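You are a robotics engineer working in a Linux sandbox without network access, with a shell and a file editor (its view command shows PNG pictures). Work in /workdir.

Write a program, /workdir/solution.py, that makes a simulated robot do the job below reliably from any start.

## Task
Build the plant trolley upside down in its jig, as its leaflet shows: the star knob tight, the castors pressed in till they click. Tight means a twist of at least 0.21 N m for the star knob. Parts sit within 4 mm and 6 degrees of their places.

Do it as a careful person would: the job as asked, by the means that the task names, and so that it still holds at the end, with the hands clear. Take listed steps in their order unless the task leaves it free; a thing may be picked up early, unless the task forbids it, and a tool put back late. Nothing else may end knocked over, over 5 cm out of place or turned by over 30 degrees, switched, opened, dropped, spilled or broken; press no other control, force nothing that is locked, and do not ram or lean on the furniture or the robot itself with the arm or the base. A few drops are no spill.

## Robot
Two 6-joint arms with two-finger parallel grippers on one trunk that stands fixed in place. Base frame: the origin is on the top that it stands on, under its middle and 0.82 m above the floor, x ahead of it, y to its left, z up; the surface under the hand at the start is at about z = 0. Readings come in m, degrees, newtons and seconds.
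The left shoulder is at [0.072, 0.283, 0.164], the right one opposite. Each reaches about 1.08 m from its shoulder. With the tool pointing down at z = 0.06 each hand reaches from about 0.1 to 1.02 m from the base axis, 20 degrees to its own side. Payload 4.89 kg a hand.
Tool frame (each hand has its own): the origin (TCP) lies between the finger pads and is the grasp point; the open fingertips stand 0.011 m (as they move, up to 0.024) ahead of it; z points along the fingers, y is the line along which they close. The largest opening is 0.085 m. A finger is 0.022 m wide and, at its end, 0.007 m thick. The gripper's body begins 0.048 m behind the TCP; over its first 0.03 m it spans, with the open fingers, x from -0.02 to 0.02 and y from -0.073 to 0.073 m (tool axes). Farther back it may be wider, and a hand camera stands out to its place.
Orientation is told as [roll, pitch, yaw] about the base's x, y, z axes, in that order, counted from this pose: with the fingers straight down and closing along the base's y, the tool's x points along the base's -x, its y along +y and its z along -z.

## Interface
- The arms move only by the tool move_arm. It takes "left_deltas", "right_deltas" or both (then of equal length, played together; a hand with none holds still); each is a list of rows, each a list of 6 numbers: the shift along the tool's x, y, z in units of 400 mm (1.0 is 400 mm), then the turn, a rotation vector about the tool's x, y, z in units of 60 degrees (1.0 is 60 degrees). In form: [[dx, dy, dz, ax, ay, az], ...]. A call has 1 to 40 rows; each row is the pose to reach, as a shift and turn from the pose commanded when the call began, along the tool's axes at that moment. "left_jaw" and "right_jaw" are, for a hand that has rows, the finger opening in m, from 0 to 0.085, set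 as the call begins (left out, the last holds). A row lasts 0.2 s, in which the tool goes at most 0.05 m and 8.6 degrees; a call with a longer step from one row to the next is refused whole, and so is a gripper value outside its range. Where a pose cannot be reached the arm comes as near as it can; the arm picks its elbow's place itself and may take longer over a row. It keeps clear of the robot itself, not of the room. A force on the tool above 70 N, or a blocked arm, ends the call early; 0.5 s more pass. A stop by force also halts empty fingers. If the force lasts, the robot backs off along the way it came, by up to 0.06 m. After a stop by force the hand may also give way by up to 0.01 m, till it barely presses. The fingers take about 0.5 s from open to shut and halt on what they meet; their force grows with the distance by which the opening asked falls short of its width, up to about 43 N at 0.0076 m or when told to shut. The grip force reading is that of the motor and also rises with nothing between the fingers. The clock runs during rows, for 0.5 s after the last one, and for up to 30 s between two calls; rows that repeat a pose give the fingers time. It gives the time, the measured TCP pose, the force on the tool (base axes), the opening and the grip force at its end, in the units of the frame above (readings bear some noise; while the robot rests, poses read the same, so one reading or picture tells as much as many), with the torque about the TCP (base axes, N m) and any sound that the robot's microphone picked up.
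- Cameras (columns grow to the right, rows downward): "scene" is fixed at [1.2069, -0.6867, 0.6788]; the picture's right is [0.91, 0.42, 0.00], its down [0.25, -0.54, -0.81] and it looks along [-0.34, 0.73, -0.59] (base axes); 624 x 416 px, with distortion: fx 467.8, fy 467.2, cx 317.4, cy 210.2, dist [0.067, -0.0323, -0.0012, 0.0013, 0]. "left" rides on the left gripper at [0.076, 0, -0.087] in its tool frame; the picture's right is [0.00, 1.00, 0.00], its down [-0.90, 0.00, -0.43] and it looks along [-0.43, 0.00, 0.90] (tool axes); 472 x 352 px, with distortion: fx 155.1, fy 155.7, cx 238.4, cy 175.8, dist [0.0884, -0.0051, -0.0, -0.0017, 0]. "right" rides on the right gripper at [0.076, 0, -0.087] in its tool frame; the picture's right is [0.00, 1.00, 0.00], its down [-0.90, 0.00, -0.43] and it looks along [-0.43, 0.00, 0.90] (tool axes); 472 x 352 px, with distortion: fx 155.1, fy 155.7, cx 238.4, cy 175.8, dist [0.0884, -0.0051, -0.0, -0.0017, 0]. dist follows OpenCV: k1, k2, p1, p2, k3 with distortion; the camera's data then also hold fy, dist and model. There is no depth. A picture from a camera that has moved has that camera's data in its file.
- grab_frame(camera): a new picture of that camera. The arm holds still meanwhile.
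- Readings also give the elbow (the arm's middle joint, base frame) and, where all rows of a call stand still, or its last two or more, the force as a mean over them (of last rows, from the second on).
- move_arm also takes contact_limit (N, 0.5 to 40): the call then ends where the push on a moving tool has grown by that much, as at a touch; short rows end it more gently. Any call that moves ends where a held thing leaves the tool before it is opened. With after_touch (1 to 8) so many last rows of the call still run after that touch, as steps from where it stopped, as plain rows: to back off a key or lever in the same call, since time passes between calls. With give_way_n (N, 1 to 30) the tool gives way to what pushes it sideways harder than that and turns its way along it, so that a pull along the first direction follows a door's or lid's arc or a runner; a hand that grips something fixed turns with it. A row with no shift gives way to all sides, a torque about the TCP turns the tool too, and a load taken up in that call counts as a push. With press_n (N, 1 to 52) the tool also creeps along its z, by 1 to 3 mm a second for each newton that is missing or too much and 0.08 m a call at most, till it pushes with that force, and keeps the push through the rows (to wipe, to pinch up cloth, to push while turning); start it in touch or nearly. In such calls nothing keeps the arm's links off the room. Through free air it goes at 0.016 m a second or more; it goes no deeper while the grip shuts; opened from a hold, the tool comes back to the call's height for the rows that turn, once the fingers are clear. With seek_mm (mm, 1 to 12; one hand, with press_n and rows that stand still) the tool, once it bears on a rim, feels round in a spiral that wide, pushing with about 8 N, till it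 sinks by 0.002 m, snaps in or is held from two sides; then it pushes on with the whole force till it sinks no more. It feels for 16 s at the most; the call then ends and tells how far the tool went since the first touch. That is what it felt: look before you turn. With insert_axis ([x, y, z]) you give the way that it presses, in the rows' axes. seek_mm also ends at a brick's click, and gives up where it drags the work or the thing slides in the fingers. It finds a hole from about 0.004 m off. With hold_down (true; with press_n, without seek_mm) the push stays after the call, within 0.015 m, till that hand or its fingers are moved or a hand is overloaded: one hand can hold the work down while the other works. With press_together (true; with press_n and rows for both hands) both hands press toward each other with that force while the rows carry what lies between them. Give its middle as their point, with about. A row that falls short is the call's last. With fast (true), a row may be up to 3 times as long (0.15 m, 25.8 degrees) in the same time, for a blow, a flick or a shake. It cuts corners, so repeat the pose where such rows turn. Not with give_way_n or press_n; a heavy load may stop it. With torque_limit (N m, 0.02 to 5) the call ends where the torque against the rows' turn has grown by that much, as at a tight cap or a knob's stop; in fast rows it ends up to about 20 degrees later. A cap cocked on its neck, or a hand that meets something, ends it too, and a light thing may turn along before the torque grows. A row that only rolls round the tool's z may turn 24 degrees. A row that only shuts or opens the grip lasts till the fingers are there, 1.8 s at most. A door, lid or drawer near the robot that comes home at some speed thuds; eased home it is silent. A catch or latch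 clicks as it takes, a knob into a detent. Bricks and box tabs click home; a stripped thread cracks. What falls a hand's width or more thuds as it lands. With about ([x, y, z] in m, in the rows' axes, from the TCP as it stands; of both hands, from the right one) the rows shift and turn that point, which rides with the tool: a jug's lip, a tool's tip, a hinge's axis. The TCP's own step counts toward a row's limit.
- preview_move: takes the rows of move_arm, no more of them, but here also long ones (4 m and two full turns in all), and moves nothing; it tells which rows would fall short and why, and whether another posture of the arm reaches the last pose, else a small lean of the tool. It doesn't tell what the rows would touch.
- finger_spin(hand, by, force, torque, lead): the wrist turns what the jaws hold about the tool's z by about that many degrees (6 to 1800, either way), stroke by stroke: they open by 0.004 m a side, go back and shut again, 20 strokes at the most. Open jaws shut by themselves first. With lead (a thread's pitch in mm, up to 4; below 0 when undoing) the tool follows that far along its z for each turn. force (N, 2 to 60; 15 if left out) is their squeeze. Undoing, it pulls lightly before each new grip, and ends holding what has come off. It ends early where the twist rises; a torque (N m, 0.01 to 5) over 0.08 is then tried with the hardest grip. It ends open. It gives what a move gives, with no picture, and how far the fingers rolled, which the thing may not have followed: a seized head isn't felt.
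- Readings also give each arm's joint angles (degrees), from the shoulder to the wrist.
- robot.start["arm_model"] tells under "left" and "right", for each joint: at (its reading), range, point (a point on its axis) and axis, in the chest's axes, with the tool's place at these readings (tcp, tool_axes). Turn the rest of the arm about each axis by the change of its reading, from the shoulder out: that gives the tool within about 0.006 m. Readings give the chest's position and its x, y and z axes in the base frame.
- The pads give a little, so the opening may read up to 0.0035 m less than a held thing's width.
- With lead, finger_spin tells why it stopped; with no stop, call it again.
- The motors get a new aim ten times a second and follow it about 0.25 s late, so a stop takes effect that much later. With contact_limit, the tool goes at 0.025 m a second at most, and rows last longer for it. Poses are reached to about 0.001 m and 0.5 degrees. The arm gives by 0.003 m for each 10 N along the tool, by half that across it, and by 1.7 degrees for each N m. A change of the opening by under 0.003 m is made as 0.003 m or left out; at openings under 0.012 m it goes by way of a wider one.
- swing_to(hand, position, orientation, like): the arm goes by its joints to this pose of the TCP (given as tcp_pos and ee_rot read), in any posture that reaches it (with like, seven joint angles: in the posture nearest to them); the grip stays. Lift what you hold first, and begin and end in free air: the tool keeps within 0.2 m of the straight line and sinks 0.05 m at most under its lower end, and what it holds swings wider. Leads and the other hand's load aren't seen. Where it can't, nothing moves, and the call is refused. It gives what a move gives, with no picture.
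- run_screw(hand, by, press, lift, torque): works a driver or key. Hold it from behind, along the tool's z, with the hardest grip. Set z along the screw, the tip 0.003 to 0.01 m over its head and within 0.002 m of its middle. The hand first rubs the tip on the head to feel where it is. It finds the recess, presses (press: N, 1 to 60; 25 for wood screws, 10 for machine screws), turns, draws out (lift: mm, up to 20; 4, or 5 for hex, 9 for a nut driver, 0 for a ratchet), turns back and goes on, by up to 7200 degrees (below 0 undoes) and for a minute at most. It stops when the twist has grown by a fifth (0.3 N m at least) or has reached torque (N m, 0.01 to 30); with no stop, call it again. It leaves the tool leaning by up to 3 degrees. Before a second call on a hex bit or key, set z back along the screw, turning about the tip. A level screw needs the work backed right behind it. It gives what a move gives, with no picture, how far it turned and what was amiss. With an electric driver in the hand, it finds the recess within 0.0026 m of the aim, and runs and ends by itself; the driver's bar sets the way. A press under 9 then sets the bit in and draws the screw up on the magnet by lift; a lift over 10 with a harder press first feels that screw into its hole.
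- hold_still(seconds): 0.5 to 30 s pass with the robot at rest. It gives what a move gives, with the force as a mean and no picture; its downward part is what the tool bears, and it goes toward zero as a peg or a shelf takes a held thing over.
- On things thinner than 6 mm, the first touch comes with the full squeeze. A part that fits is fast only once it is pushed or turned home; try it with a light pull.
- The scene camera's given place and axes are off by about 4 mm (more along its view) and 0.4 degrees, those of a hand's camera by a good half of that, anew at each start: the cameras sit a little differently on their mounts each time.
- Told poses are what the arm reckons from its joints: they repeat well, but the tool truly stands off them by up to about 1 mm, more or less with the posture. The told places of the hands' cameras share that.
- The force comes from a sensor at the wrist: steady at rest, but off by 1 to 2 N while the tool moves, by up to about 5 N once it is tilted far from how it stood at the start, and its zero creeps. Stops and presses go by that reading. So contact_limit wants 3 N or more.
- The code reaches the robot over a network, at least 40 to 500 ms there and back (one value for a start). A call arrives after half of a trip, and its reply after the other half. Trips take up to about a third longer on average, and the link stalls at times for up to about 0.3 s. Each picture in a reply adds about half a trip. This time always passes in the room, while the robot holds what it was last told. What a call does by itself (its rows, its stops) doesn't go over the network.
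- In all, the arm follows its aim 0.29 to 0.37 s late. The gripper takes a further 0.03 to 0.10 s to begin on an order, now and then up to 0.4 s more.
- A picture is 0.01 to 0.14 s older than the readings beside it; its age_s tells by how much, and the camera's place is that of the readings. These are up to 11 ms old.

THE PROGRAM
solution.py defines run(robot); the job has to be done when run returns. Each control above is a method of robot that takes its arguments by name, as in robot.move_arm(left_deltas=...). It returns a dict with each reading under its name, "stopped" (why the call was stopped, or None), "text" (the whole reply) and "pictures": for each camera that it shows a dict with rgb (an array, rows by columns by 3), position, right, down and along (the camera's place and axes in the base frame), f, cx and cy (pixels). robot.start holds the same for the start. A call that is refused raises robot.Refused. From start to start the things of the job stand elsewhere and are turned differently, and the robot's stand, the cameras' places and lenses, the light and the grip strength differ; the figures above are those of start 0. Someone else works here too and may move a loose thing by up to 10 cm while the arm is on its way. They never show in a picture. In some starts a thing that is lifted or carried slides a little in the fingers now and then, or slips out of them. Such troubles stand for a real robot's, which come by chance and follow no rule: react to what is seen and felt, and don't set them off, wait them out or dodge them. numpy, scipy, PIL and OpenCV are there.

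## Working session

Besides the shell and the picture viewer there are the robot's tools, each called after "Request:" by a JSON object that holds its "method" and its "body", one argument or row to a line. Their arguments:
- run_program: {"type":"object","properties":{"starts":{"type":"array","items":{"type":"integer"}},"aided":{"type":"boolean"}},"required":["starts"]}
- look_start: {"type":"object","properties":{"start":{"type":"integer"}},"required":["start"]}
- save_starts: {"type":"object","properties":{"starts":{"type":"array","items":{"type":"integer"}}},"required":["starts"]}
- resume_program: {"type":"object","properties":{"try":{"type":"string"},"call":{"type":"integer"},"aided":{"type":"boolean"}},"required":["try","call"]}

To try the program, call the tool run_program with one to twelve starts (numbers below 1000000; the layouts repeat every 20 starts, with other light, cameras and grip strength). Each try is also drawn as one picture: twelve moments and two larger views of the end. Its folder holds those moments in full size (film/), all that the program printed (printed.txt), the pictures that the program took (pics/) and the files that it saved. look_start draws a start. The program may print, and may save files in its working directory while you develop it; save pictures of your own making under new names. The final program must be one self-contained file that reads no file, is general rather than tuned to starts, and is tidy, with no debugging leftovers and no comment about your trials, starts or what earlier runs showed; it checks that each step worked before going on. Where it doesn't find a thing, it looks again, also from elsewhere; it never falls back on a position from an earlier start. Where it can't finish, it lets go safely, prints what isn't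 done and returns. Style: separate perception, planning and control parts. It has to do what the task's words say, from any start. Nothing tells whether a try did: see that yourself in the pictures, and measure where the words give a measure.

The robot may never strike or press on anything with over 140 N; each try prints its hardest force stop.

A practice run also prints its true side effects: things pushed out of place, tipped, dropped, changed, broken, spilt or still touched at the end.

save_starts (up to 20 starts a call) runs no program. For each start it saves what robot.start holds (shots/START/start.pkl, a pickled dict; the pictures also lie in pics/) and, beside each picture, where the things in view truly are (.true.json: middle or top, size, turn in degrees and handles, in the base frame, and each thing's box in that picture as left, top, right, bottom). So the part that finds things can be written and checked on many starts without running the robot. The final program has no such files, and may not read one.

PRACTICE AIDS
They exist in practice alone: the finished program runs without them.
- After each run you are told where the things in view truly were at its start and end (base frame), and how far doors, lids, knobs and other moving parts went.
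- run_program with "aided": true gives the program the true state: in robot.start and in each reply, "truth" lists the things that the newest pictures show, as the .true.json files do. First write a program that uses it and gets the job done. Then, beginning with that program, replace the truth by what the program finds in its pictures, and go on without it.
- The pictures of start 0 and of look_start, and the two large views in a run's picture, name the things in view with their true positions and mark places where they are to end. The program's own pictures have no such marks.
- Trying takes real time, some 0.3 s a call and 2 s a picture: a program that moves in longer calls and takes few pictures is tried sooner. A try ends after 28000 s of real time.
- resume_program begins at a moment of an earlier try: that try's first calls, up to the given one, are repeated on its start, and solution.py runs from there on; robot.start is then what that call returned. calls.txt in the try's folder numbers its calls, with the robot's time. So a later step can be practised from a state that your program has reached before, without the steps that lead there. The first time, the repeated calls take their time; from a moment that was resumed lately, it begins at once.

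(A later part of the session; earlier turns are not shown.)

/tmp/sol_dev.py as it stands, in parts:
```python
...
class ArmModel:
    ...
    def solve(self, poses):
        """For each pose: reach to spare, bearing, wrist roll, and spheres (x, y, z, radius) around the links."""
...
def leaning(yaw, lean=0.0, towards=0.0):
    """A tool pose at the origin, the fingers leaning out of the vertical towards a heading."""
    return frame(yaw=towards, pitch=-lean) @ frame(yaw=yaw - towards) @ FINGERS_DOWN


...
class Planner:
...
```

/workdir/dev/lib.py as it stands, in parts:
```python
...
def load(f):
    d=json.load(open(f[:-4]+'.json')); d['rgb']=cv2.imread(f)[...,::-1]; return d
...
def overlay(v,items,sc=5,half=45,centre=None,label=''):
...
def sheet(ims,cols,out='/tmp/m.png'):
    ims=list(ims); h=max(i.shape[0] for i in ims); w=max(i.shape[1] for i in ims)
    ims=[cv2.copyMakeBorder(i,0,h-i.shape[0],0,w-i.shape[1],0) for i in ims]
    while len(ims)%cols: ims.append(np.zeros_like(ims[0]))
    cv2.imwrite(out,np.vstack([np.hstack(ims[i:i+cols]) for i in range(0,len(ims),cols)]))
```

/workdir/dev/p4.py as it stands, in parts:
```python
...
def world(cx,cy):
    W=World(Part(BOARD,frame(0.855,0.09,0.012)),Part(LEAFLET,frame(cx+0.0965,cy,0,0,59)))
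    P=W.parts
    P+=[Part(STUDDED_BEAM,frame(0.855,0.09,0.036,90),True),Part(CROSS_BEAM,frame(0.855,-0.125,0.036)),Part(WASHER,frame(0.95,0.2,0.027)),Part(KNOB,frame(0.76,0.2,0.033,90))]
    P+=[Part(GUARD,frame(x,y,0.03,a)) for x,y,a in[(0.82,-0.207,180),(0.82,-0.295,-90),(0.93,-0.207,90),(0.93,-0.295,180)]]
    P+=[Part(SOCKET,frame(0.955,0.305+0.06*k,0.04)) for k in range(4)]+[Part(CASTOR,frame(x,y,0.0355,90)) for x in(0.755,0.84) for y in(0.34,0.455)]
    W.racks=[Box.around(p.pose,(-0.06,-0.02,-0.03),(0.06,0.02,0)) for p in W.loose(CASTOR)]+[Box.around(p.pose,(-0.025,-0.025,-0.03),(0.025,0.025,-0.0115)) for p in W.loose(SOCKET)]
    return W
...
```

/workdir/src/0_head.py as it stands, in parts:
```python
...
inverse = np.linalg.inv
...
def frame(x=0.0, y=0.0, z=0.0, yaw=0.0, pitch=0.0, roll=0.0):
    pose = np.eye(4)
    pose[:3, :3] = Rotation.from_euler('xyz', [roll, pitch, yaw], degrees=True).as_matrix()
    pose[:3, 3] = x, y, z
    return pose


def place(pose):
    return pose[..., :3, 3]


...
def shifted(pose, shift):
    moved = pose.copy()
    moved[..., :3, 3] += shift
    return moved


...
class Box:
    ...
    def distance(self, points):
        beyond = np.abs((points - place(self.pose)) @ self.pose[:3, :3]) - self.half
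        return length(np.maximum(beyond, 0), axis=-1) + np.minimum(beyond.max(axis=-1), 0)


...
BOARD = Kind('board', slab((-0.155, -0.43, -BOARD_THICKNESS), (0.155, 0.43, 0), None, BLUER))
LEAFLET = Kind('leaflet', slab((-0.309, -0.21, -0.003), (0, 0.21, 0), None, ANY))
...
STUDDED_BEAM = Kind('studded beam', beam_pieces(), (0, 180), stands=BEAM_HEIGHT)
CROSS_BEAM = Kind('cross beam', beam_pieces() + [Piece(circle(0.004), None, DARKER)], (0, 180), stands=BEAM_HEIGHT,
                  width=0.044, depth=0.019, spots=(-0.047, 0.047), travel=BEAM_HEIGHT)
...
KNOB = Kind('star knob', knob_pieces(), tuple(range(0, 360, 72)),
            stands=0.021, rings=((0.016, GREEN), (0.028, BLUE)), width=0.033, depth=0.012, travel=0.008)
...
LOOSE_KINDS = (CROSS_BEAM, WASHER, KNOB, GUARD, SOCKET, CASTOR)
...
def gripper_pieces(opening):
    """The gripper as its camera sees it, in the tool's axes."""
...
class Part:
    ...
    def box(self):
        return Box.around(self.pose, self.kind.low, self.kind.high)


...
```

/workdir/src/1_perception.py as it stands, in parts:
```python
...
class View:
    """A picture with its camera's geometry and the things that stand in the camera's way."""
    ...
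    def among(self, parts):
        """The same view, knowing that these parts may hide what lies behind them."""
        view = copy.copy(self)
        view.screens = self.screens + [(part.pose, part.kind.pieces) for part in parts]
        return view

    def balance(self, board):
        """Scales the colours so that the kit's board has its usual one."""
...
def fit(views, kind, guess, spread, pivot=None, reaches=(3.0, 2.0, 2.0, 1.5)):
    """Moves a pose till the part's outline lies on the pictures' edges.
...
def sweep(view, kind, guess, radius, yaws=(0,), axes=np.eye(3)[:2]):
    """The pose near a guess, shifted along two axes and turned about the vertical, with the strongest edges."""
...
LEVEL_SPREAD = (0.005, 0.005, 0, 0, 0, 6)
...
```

View /workdir/runs/012_start19/film.png

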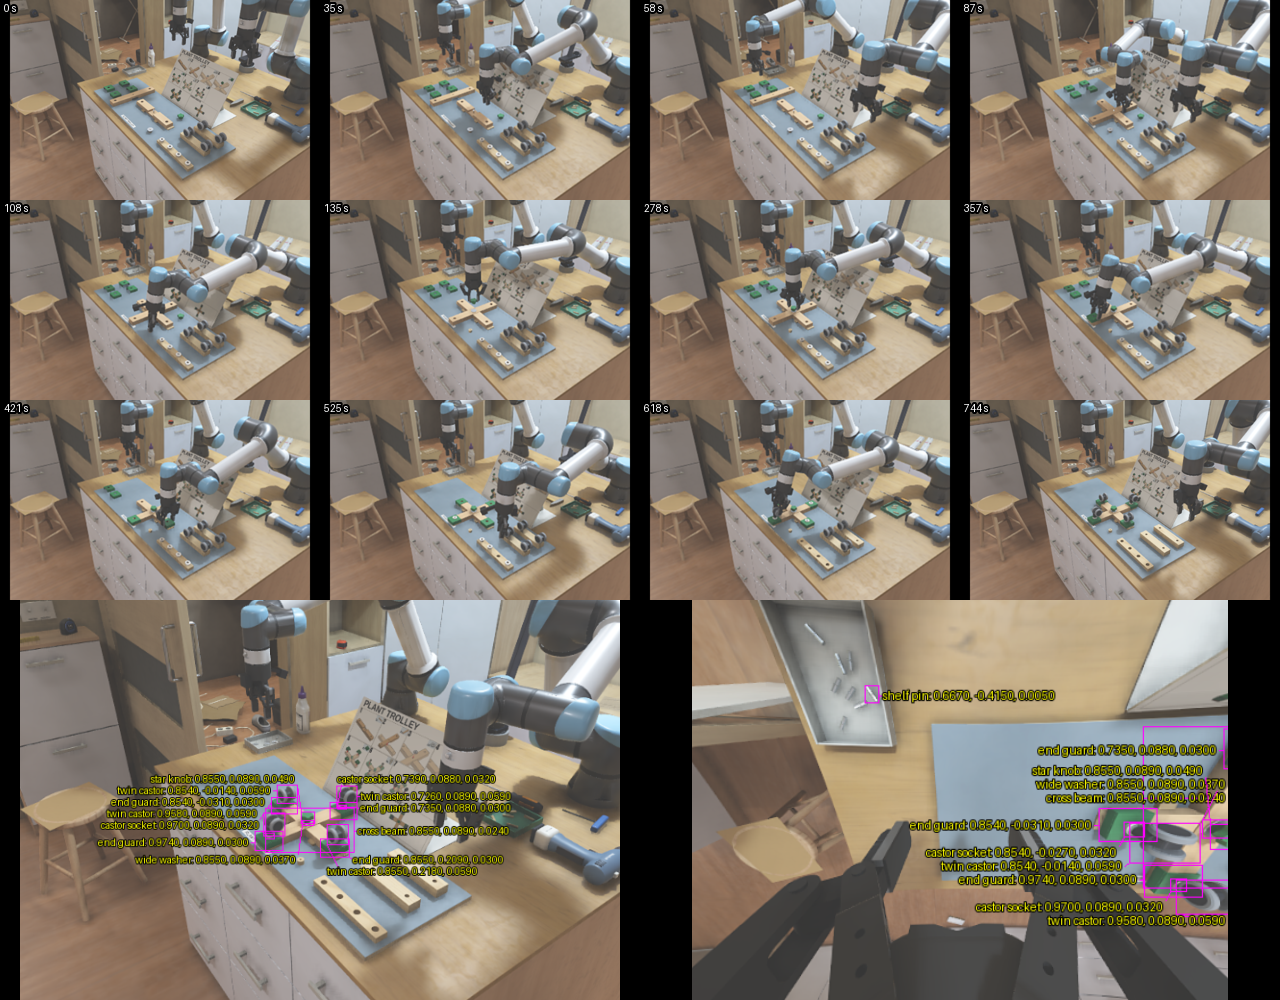

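```bash
cd /workdir; sed -n '98,106p' runs/012_start19/trace.txt | cut -c1-330; cat >> dev/lib.py <<'EOF'
KINDS={k.name:k for k in LOOSE_KINDS+(STUDDED_BEAM,)}
NAMES = {'studded beam':'studded beam','cross beam': 'cross beam', 'washer': 'wide washer', 'star knob': 'star knob', 'end guard': 'end guard', 'socket': 'castor socket', 'castor': 'twin castor'}
def runlog(r):
    L=pickle.load(open(glob.glob('/workdir/runs/%03d_*'%r)[0]+'/log.pkl','rb'))
    for e in L: e['run']=r
    last={e['side']:e['mount'] for e in L}
    for e in L: e['final']=last[e['side']]
    return L
def lview(e,final=True):
    d=dict(e['pic']); d['rgb']=cv2.imdecode(d['rgb'],1)
    v=View(d,e['final'] if final else e['mount'],[(e['tool'],gripper_pieces(e['opening']))]); v.balance(Part(BOARD,e['board'])); return v
def lparts(e): return [Part(KINDS[n],p.copy(),f) for n,p,f in e['parts']]
def mm(v): return np.round(np.asarray(v)*1000,1)
EOF
cat > dev/p5.py <<'EOF'
from p4 import *
st=pickle.load(open('/workdir/shots/19/start.pkl','rb'))
W=world(0.593,0.137); W.leaflet.pose=frame(0.6895,0.1387,0,1,59); pl=Planner(st,W)
for depth,spot in ((0.012,0.003),(0.012,-0.006),(0.008,-0.012)):
  s=''
  for lean in range(16,50,3):
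    sl=np.radians(lean); aside=max(0.011-0.005/np.tan(sl),0)*np.cos(sl)
    T=frame(0.97,0.09,0.039)@frame(x=spot+aside,z=0.011*np.sin(sl)-depth)@leaning(180,lean)@frame(z=-0.021)
    _,_,_,sp=pl.arms['left'].solve(T[None]); d=W.leaflet.box.distance(sp[0,:,:3])-sp[0,:,3]
    s+=' %d:%.0f(%d)'%(lean,d.min()*1000,d.argmin())
  print(depth,spot,s)
L=runlog(12)
ims=[]
for e in L[:3]:
    v=lview(e); ims.append(overlay(v,[(LEAFLET,L[-1]['leaflet']),(BOARD,L[-1]['board'])],1,240,centre=np.array([236,176])))
v=View(st['pictures']['scene']); ims.append(overlay(v,[(LEAFLET,L[0]['leaflet']),(BOARD,L[0]['board'])],2,120,centre=np.array([400,190])))
sheet(ims,4)
EOF
cd dev; python3 p5.py
```

```text
98 grab_frame {'camera': 'left'}
99 354.1 move_arm {'left_deltas': 4} [0.9615, 0.0903, 0.077] [-0.1, 20.3, -179.2] F [0.5, 0.3, -1.6] T [-0.03, 0.0, 0.01] w 0.0512 j7 -166.7 
100 355.1 move_arm {'left_deltas': 1} [0.9615, 0.0903, 0.0696] [-0.1, 20.3, -179.2] F [0.6, 0.4, -1.2] T [-0.04, 0.05, 0.0] w 0.0512 j7 -166.7 
101 356.5 move_arm {'left_deltas': 6, 'contact_limit': 5.0} [0.9614, 0.0901, 0.0651] [-0.1, 20.3, -179.2] F [0.5, 0.3, 0.1] T [-0.04, 0.04, -0.01] w 0.0512 j7 -166.7 
102 361.1 move_arm {'left_deltas': 2, 'press_n': 8, 'seek_mm': 2} [0.9639, 0.0904, 0.0514] [0.0, 20.8, -179.2] F [0.1, 0.5, -2.1] T [0.03, -0.05, 0.02] w 0.0512 j7 -166.8 ['the left tool went since the first touch: [0.0023, 0.0005, -0.0137]', 'the left forearm leant on something, up to 27 N', 'stopped in row 2 (left hand): it sa
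103 362.5 move_arm {'left_deltas': 2, 'contact_limit': 4.0} [0.9597, 0.0904, 0.05] [0.0, 20.7, -179.2] F [0.8, -0.5, -0.2] T [0.09, 0.11, 0.05] w 0.0512 j7 -166.7 ['the left forearm leant on something, up to 17 N']
104 363.5 move_arm {'left_deltas': 1} [0.9599, 0.0905, 0.05] [0.0, 20.8, -179.2] F [0.5, -0.7, 2.6] T [0.14, 0.1, 0.05] w 0.0512 j7 -166.8 
105 364.9 move_arm {'left_deltas': 2, 'left_jaw': 0.069} [0.9599, 0.0907, 0.0483] [0.0, 20.8, -179.2] F [0.7, -0.7, -0.6] T [0.12, 0.08, 0.07] w 0.0691 j7 -166.8 
106 366.1 move_arm {'left_deltas': 2} [0.9597, 0.0907, 0.0718] [0.0, 20.8, -179.2] F [1.3, -0.7, -0.8] T [0.11, 0.14, 0.03] w 0.0691 j7 -166.8 
0.012 0.003  16:-19(7) 19:-7(8) 22:1(8) 25:4(9) 28:4(9) 31:3(9) 34:1(10) 37:-3(10) 40:-8(10) 43:-14(10) 46:-19(10) 49:-24(10)
0.012 -0.006  16:-6(8) 19:4(8) 22:8(9) 25:10(9) 28:10(10) 31:6(10) 34:3(10) 37:-2(10) 40:-7(10) 43:-12(10) 46:-19(10) 49:-25(10)
0.008 -0.012  16:3(8) 19:11(9) 22:14(9) 25:16(10) 28:13(10) 31:10(10) 34:7(10) 37:3(10) 40:-2(10) 43:-8(10) 46:-14(10) 49:-21(10)
```

View /tmp/m.png

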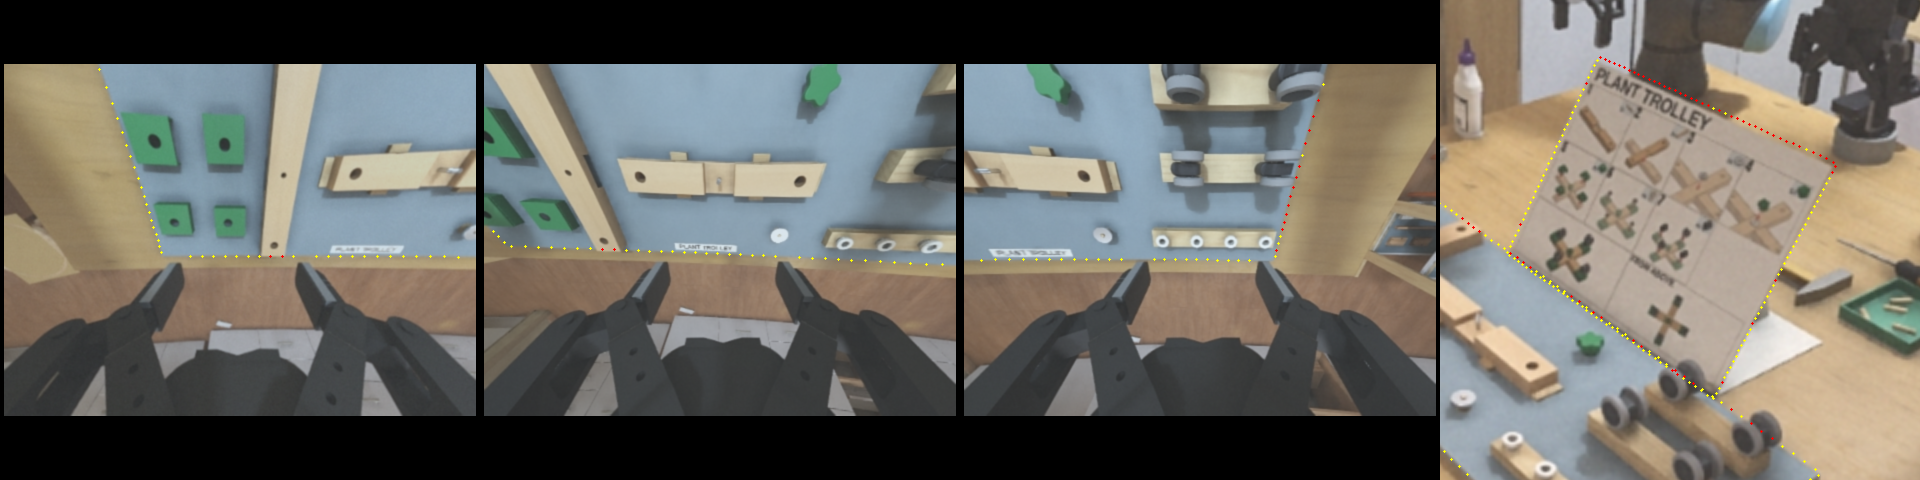

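```bash
cd /workdir; cat > dev/p6.py <<'EOF'
from lib import *
r=int(sys.argv[1]); mode=sys.argv[2]; L=runlog(r); ims=[]
for e in L:
    P=lparts(e)
    if mode=='held' and e['load']:
        v=lview(e); p=P[e['load'][0]]; guess=e['tool']@e['load'][1]
        pivot=frame(*place(e['tool']@frame(z=0.015)))@shifted(e['tool'],-place(e['tool']))
        q,m=fit([v],p.kind,guess,(0.003,0.002,0.0003,0.2,0.5,0.3),pivot)
        d=mm(place(inverse(e['tool'])@q)-place(e['load'][1]))
        ims.append(overlay(v,[(p.kind,q)],*((1,200) if p.kind is CROSS_BEAM else (4,50)),label='%d %s %.2f %s'%(e['n'],p.kind.name[:6],m,d)))
    if mode==e['tag'] and not e['load']:
        v=lview(e); p=P[e['part']]; v=v.among([o for o in P if o is not p])
        q,m=fit([v],p.kind,sweep(v,p.kind,p.pose,0.005,range(0,72,8) if p.kind is KNOB else (0,)),LEVEL_SPREAD)
        ims.append(overlay(v,[(p.kind,q)],*((1,200) if p.kind is CROSS_BEAM else (5,40)),label='%d %s %.2f %s'%(e['n'],p.kind.name[:6],m,mm(place(q)-place(p.pose)))))
sheet(ims,5)
EOF
cd dev; python3 p6.py 12 held
```

```text
(no output)
```

View /tmp/m.png

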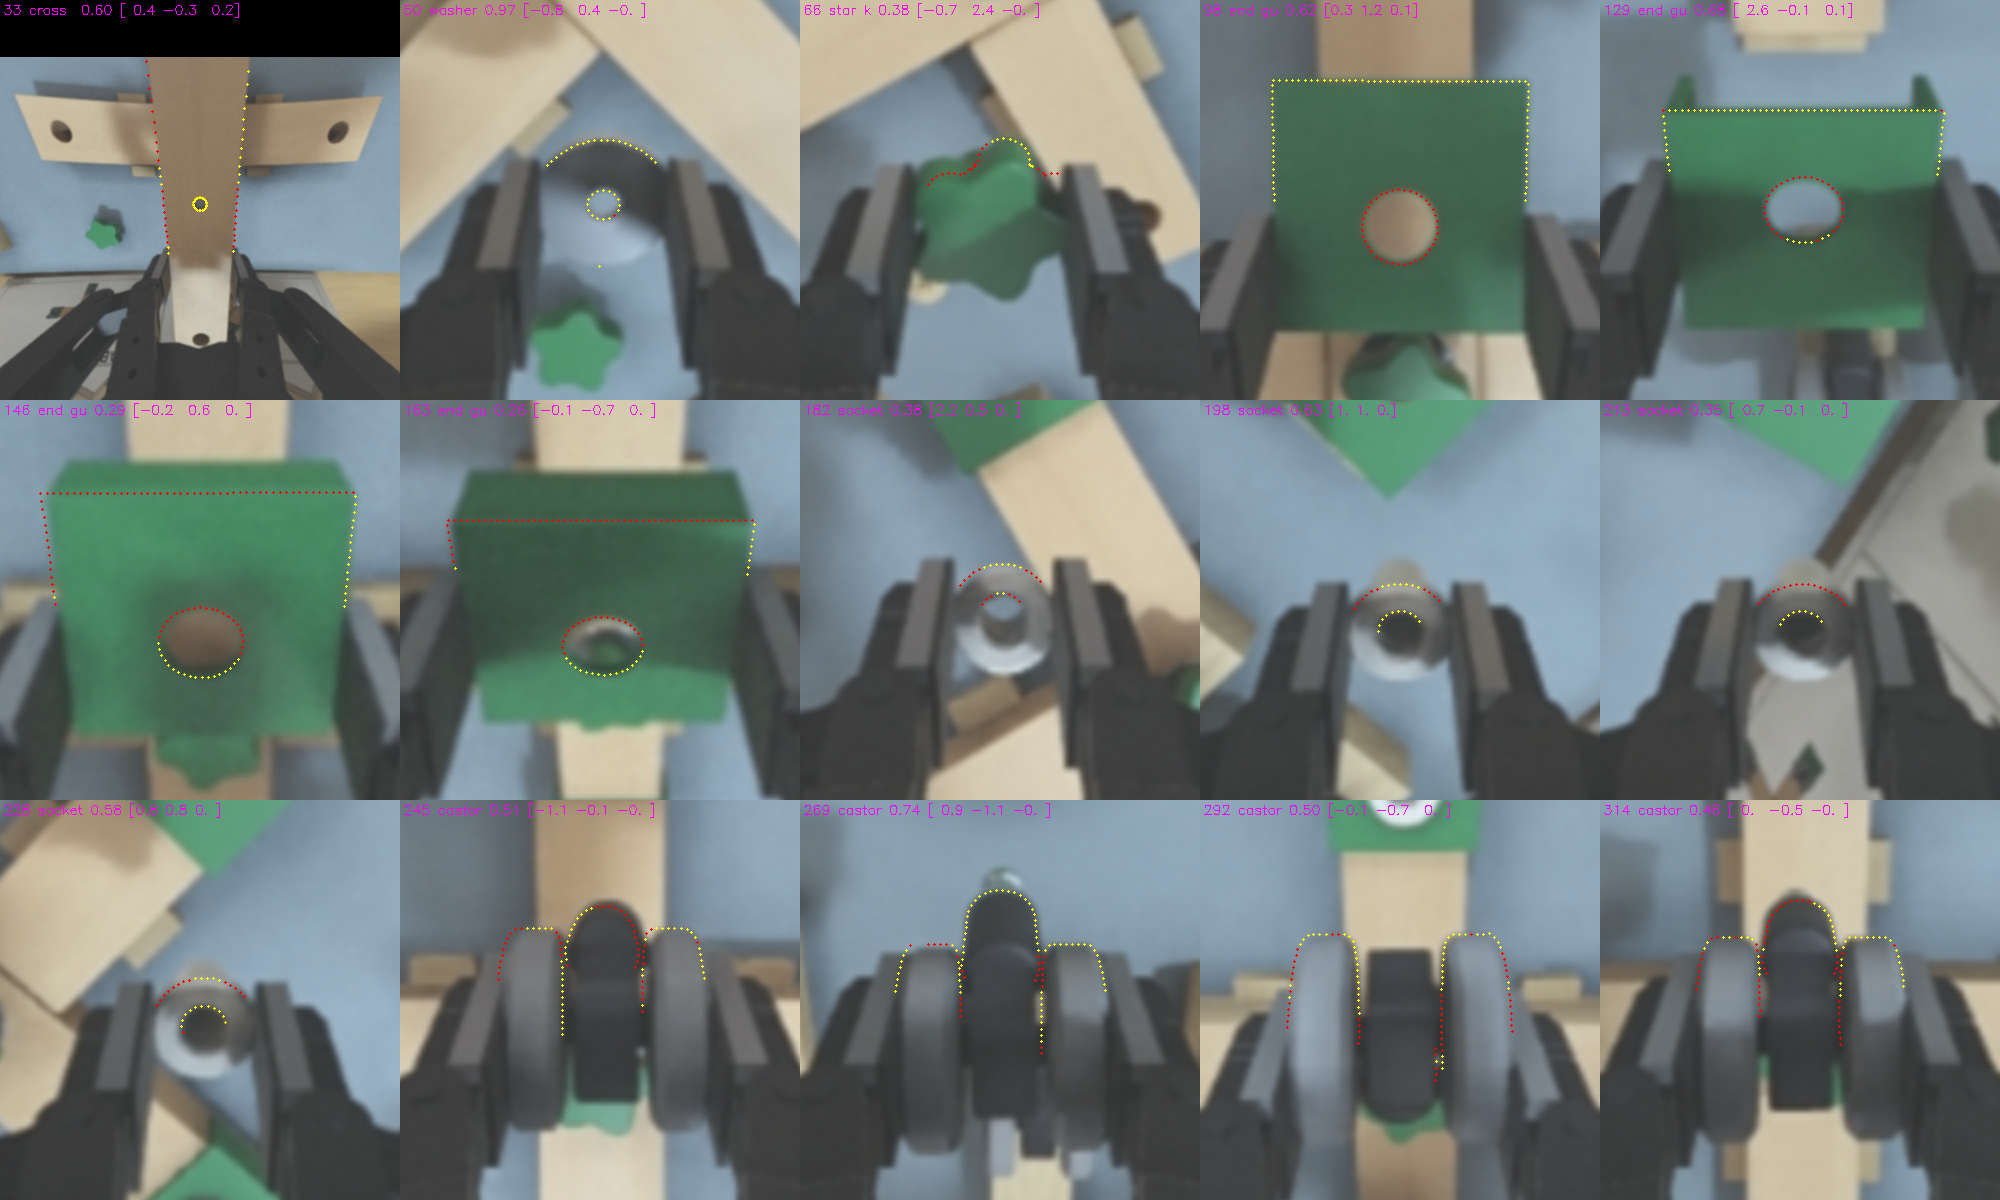

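```bash
cd /workdir/dev; python3 p6.py 12 pick; cp /tmp/m.png /tmp/m1.png; python3 p6.py 12 put; python3 -c "
import cv2,numpy as np
a=cv2.imread('/tmp/m1.png');b=cv2.imread('/tmp/m.png');cv2.imwrite('/tmp/m.png',cv2.resize(np.vstack([a,b]),None,fx=0.7,fy=0.7,interpolation=cv2.INTER_AREA))"
```

```text
(no output)
```

View /tmp/m.png

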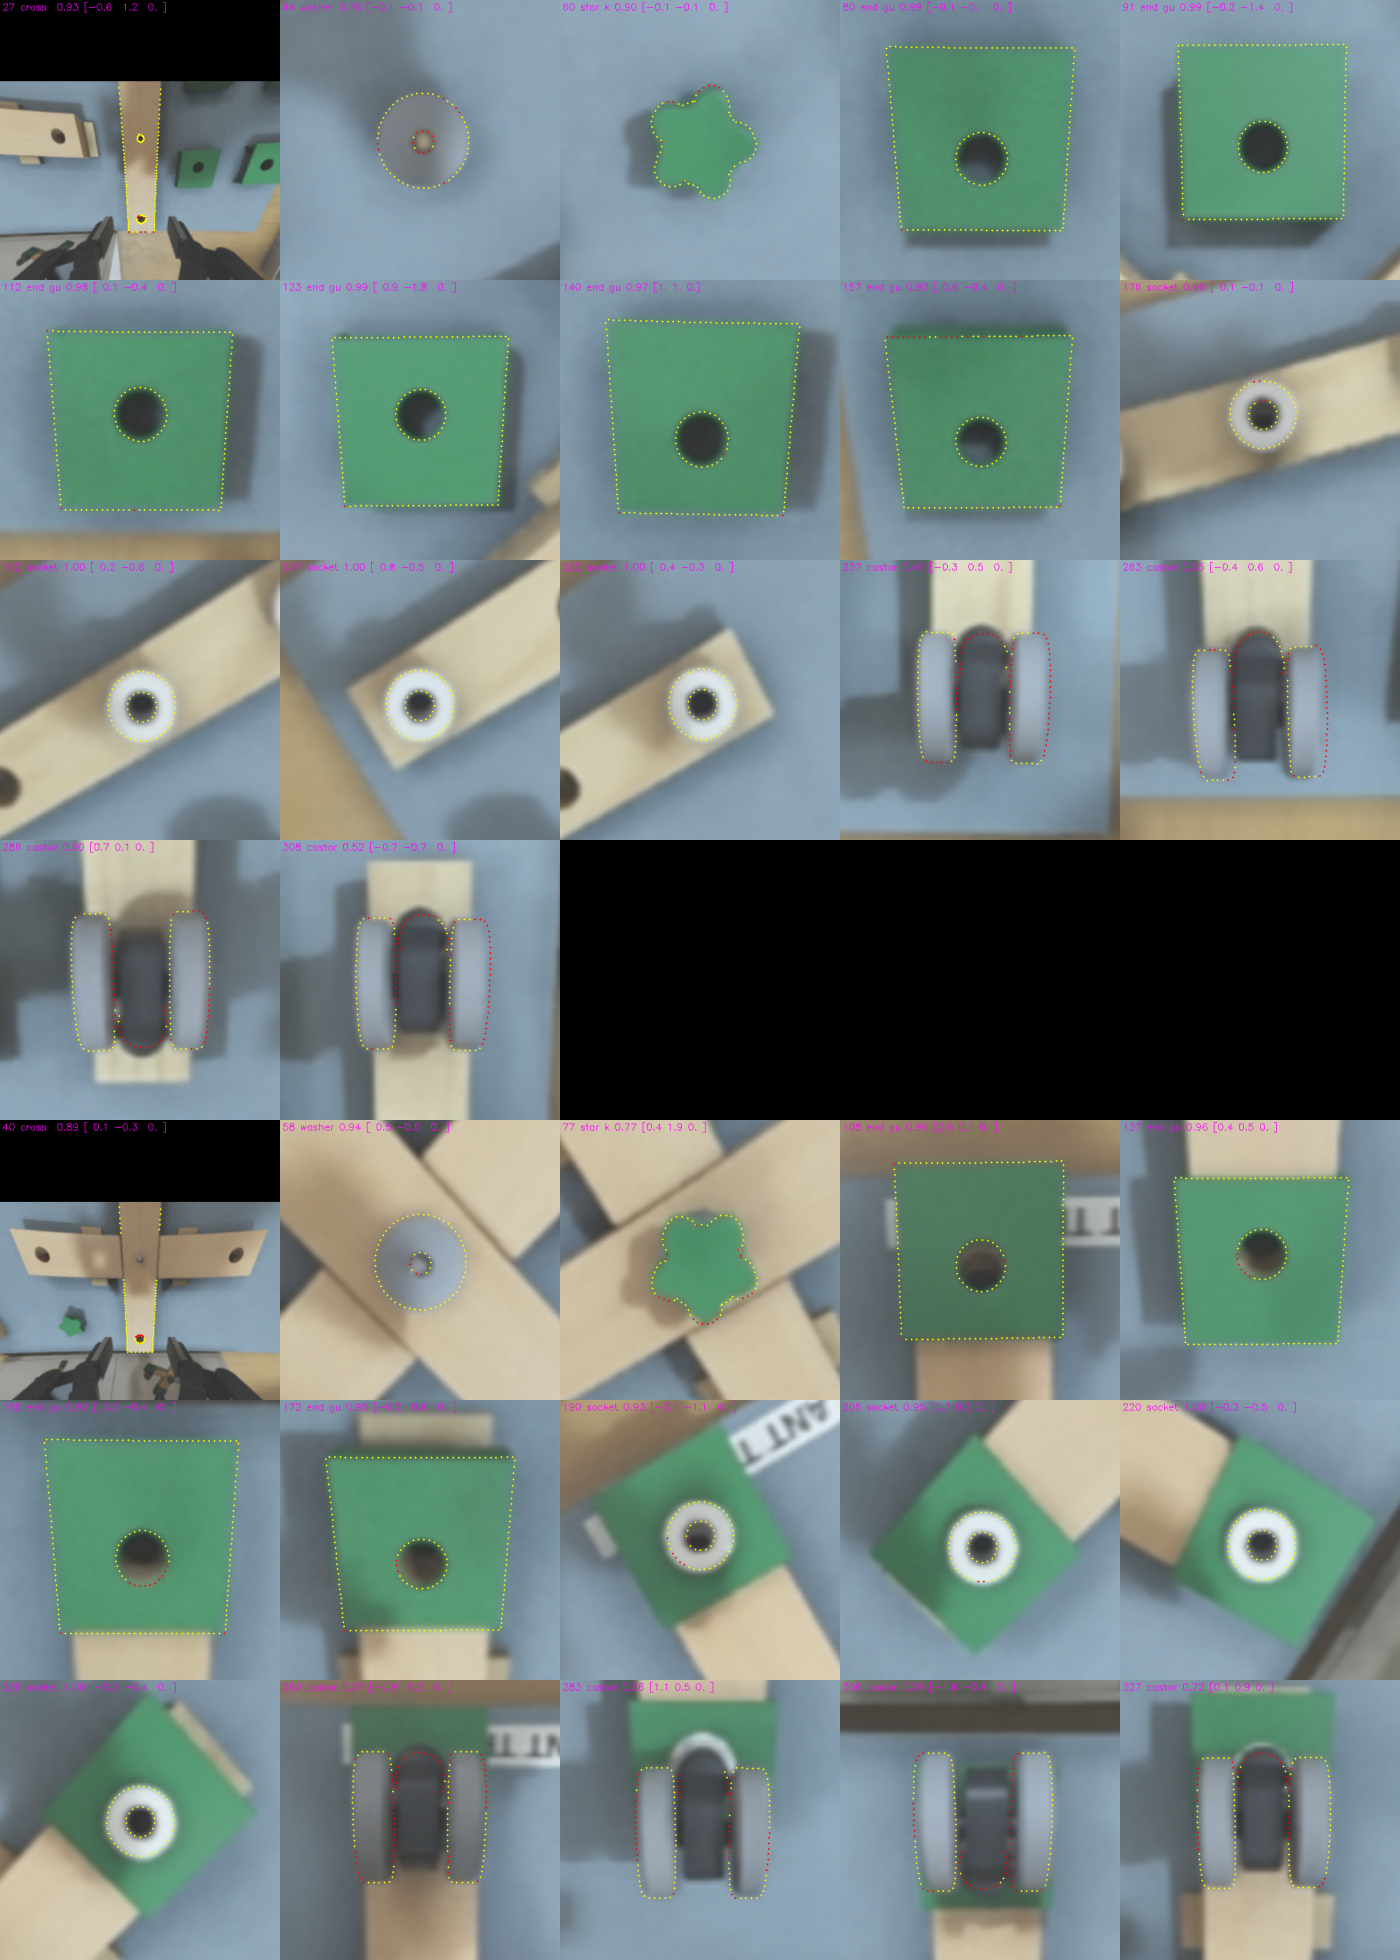

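```bash
cd /workdir && ls && wc -l src/*.py dev/*.py
```

```text
__pycache__
build.sh
dev
pics
runs
shots
solution.py
src
start0
  286 src/0_head.py
  342 src/1_perception.py
  244 src/2_planning.py
  118 src/3_control.py
  268 src/4_job.py
   61 dev/base.py
   33 dev/e1.py
   34 dev/e2.py
   54 dev/e3.py
   11 dev/e4.py
   45 dev/e5.py
   27 dev/e6.py
   32 dev/geo.py
   46 dev/kin.py
   44 dev/lib.py
   16 dev/mont.py
   15 dev/p1.py
   13 dev/p2.py
   14 dev/p3.py
   31 dev/p4.py
   17 dev/p5.py
   15 dev/p6.py
   24 dev/t1.py
   16 dev/t2.py
   18 dev/t3.py
   12 dev/t4.py
   12 dev/t5.py
  109 dev/tail.py
 1957 total
```

```bash
cd /workdir && cat src/0_head.py
```

```text
"""Builds the plant trolley upside down in its jig.

The file has five parts: geometry, the kit's shapes, perception, planning and control.
The job at its end strings them together. Lengths are in m, angles in degrees, forces in N,
and a pose is a 4 x 4 matrix in the robot's base frame.
"""
import copy
import itertools
from dataclasses import dataclass, field

import cv2
import numpy as np
from scipy.optimize import least_squares
from scipy.spatial import ConvexHull
from scipy.spatial.transform import Rotation


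# ======================================================================================
# Geometry
# ======================================================================================

UP = np.array([0.0, 0.0, 1.0])
FINGERS_DOWN = np.diag([-1.0, 1.0, -1.0, 1.0])
inverse = np.linalg.inv
length = np.linalg.norm


def frame(x=0.0, y=0.0, z=0.0, yaw=0.0, pitch=0.0, roll=0.0):
    pose = np.eye(4)
    pose[:3, :3] = Rotation.from_euler('xyz', [roll, pitch, yaw], degrees=True).as_matrix()
    pose[:3, 3] = x, y, z
    return pose


def place(pose):
    return pose[..., :3, 3]


def heading(pose):
    return np.degrees(np.arctan2(pose[1, 0], pose[0, 0]))


def tilt(pose):
    return np.degrees(np.arccos(np.clip(pose[2, 2], -1, 1)))


def levelled(pose):
    return frame(*place(pose), yaw=heading(pose))


def shifted(pose, shift):
    moved = pose.copy()
    moved[..., :3, 3] += shift
    return moved


def twisted(pose, twist):
    """The pose moved by a shift and a rotation vector along its own axes."""
    step = np.eye(4)
    step[:3, :3] = Rotation.from_rotvec(twist[3:]).as_matrix()
    step[:3, 3] = twist[:3]
    return pose @ step


def twist_between(first, second):
    step = inverse(first) @ second
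    return np.r_[place(step), Rotation.from_matrix(step[:3, :3]).as_rotvec()]


def carried(pose, points):
    """Points given in a pose's own axes, in the axes of its parent."""
    return np.asarray(points) @ np.swapaxes(pose[..., :3, :3], -1, -2) + place(pose)[..., None, :]


def unit(vectors):
    return vectors / np.maximum(length(vectors, axis=-1, keepdims=True), 1e-12)


def wrapped(angle):
    return (angle + 180) % 360 - 180


def circle(radius, z=0.0, x=0.0, y=0.0, count=32):
    angles = np.linspace(0, 2 * np.pi, count, endpoint=False)
    return np.c_[x + radius * np.cos(angles), y + radius * np.sin(angles), np.full(count, z)]


def cylinder(radius, low, high, x=0.0, y=0.0):
    return np.vstack([circle(radius, low, x, y), circle(radius, high, x, y)])


def cuboid(low, high):
    return np.array(list(itertools.product(*zip(low, high))), float)


@dataclass
class Box:
    pose: np.ndarray
    half: np.ndarray

    @staticmethod
    def around(pose, low, high):
        low, high = np.array(low), np.array(high)
        return Box(pose @ frame(*(low + high) / 2), (high - low) / 2)

    def distance(self, points):
        beyond = np.abs((points - place(self.pose)) @ self.pose[:3, :3]) - self.half
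        return length(np.maximum(beyond, 0), axis=-1) + np.minimum(beyond.max(axis=-1), 0)


# ======================================================================================
# The kit and the gripper
# ======================================================================================

# Colour directions in which a shape stands out from what surrounds it.
GREENER = (-0.5, 1.0, -0.5)
REDDER = (0.9, 0.2, -0.4)
BLUER = (-0.7, 0.0, 0.7)
LIGHTER = (0.58, 0.58, 0.58)
DARKER = (-0.58, -0.58, -0.58)
ANY = (0.0, 0.0, 0.0)


class Piece:
    """A convex solid or a flat mark of a part: its stuff, and the contrast that its outline shows."""

    def __init__(self, cloud, stuff=None, contrast=None):
        self.cloud, self.stuff, self.contrast = np.asarray(cloud, float), stuff, contrast
        self.solid = np.linalg.matrix_rank(self.cloud - self.cloud[0], 1e-6) == 3
        self.planes = np.unique(ConvexHull(self.cloud).equations.round(7), axis=0) if self.solid else None


@dataclass(eq=False)
class Kind:
    """A kind of part. Its origin lies on its axis, and z points up when it is fitted."""
    name: str
    pieces: list
    turns: tuple = (0,)         # turns about z that leave it the same
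    count: int = 1
    stands: float = 0.0         # height of the origin over the board as the kit is laid out
    rings: tuple = ()           # radii and colours that it shows from above
    width: float = 0.0          # between the finger pads, which close along its y
    depth: float = 0.0          # of the fingers' lowest corner under the origin
    bite: float = 1.0           # how far over that corner the pads may first meet it
    spots: tuple = (0.0,)       # where along x it may be gripped
    travel: float = 0.0         # from first meeting its seat to sitting in it
    low: np.ndarray = field(init=False)
    high: np.ndarray = field(init=False)

    def __post_init__(self):
        cloud = np.vstack([piece.cloud for piece in self.pieces])
        self.low, self.high = cloud.min(axis=0), cloud.max(axis=0)


ROUND = tuple(range(0, 360, 15))
BOARD_THICKNESS = 0.012
BEAM_HEIGHT = 0.024
BOLT_HEIGHT = 0.011             # over the beams' top
HOLE_PITCH = 0.115              # from the bolt to each castor hole
HOLE_RADIUS = 0.0077
LEAFLET_SLOPE = 59.0
BLUE, GREEN, WOOD = (140, 163, 180), (75, 145, 100), (220, 190, 150)
WHITE, GREY, DARK = (225, 230, 240), (170, 170, 175), (60, 62, 68)


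def slab(low, high, stuff, contrast):
    """A block, known by its top face."""
    block = cuboid(low, high)
    return [Piece(block, stuff), Piece(block[block[:, 2] == high[2]], stuff, contrast)]


def beam_pieces():
    holes = [Piece(circle(HOLE_RADIUS, x=x), None, DARKER) for x in (-HOLE_PITCH, HOLE_PITCH)]
    return holes + slab((-0.14, -0.022, -BEAM_HEIGHT), (0.14, 0.022, 0), 'wood', REDDER)


def knob_pieces():
    lobes = [cylinder(0.0055, -0.010, 0, x, y) for x, y, _ in circle(0.012, count=5)]
    core = [cylinder(0.0125, -0.010, 0), cylinder(0.008, -0.021, -0.010)]
    return [Piece(cloud, 'green', GREENER) for cloud in lobes + core]


def castor_pieces():
    pieces = [Piece(cylinder(0.008, 0, 0.02), 'dark', DARKER),
              Piece(cuboid((0, -0.007, 0.008), (0.032, 0.007, 0.032)), 'dark'),
              Piece(cylinder(0.004, -0.020, 0), 'steel')]
    for roll in (90, -90):
        axle = frame(x=0.014, z=0.0265, roll=roll)
        tyre = np.vstack([cylinder(0.020, 0.0105, 0.018), cylinder(0.019, 0.0095, 0.019)])
        pieces += [Piece(carried(axle, tyre), 'tyre', ANY), Piece(carried(axle, circle(0.014, 0.019)), 'dark', DARKER)]
    return pieces


BOARD = Kind('board', slab((-0.155, -0.43, -BOARD_THICKNESS), (0.155, 0.43, 0), None, BLUER))
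LEAFLET = Kind('leaflet', slab((-0.309, -0.21, -0.003), (0, 0.21, 0), None, ANY))
HOLE = Kind('hole', [Piece(circle(HOLE_RADIUS), None, DARKER)], ROUND,
            stands=BEAM_HEIGHT, rings=((0.0075, DARK), (0.016, WOOD)))
STUDDED_BEAM = Kind('studded beam', beam_pieces(), (0, 180), stands=BEAM_HEIGHT)
CROSS_BEAM = Kind('cross beam', beam_pieces() + [Piece(circle(0.004), None, DARKER)], (0, 180), stands=BEAM_HEIGHT,
                  width=0.044, depth=0.019, spots=(-0.047, 0.047), travel=BEAM_HEIGHT)
WASHER = Kind('washer', [Piece(cylinder(0.015, -0.003, 0), 'steel'), Piece(circle(0.015), 'steel', ANY),
                         Piece(circle(0.0035), None, ANY)], ROUND,
              stands=0.015, rings=((0.015, GREY), (0.024, BLUE)),
              width=0.030, depth=0.0058, bite=0.0028, travel=BOLT_HEIGHT)
KNOB = Kind('star knob', knob_pieces(), tuple(range(0, 360, 72)),
            stands=0.021, rings=((0.016, GREEN), (0.028, BLUE)), width=0.033, depth=0.012, travel=0.008)
GUARD = Kind('end guard', slab((-0.022, -0.0255, -0.018), (0.0295, 0.0255, 0), 'green', GREENER)
             + [Piece(circle(HOLE_RADIUS), None, DARKER)], count=4,
             stands=0.018, rings=((0.0075, DARK), (0.026, GREEN), (0.036, BLUE)),
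             width=0.051, depth=0.012, bite=0.005, spots=(0.003, -0.006), travel=0.015)
SOCKET = Kind('socket', [Piece(cylinder(0.011, -0.006, 0), 'white'), Piece(cylinder(0.007, -0.026, -0.006), 'white'),
                         Piece(circle(0.011), 'white', LIGHTER), Piece(circle(0.0047), None, DARKER)], ROUND, count=4,
              stands=0.028, rings=((0.0047, DARK), (0.011, WHITE), (0.014, WOOD)),
              width=0.022, depth=0.0075, bite=0.0025, travel=0.020)
CASTOR = Kind('castor', castor_pieces(), count=4, stands=0.0235, rings=((0.012, DARK), (0.03, GREY)),
              width=0.038, depth=-0.014, spots=(0.009,), travel=0.020)
LOOSE_KINDS = (CROSS_BEAM, WASHER, KNOB, GUARD, SOCKET, CASTOR)

PAD_WIDTH = 0.022
FULL_OPENING = 0.085
CAMERA_IN_TOOL = (0.076, 0.0, -0.087)


def fingertip_reach(opening):
    """How far the fingertips stand ahead of the TCP."""
    return np.interp(opening, [0.022, 0.03, 0.044, 0.055, 0.07, 0.085], [0.0243, 0.0237, 0.0223, 0.0206, 0.0165, 0.011])


def gripper_pieces(opening):
    """The gripper as its camera sees it, in the tool's axes."""
    tip, gap = fingertip_reach(opening), opening / 2
    pad = cuboid((-0.0125, gap - 0.001, tip - 0.04), (0.0125, gap + 0.010, tip + 0.001))
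    back = np.vstack([cuboid((-0.009, gap, tip - 0.012), (0.009, gap + 0.016, tip - 0.011)),
                      cuboid((-0.02, gap - 0.012, tip - 0.05), (0.02, gap + 0.03, tip - 0.04))])
    link = np.vstack([back[8:], cuboid((-0.02, 0.0, -0.07), (0.02, 0.075, -0.052))])
    clouds = [cloud * (1, side, 1) for cloud in (pad, back, link) for side in (1, -1)]
    return [Piece(cloud) for cloud in clouds + [cuboid((-0.035, -0.04, -0.07), (0.035, 0.04, -0.045))]]


@dataclass(eq=False)
class Part:
    kind: Kind
    pose: np.ndarray
    fitted: bool = False

    @property
    def box(self):
        return Box.around(self.pose, self.kind.low, self.kind.high)


@dataclass(eq=False)
class Seat:
    """Where a part belongs: a pose on the part that carries it."""
    kind: Kind
    base: Part
    offset: np.ndarray

    @property
    def pose(self):
        return self.base.pose @ self.offset


@dataclass
class Load:
    """A part in a gripper, with its pose in the tool's axes."""
    part: Part
    hold: np.ndarray


@dataclass
class World:
    """What is known of the bench."""
    board: Part
    leaflet: Part
    parts: list = field(default_factory=list)
    racks: list = field(default_factory=list)

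    @property
    def floor(self):
        return place(self.board.pose)[2]

    def loose(self, kind):
        return [part for part in self.parts if part.kind is kind and not part.fitted]

    def boxes(self, without=None):
        return [part.box for part in self.parts if part is not without] + self.racks + [self.leaflet.box]
```

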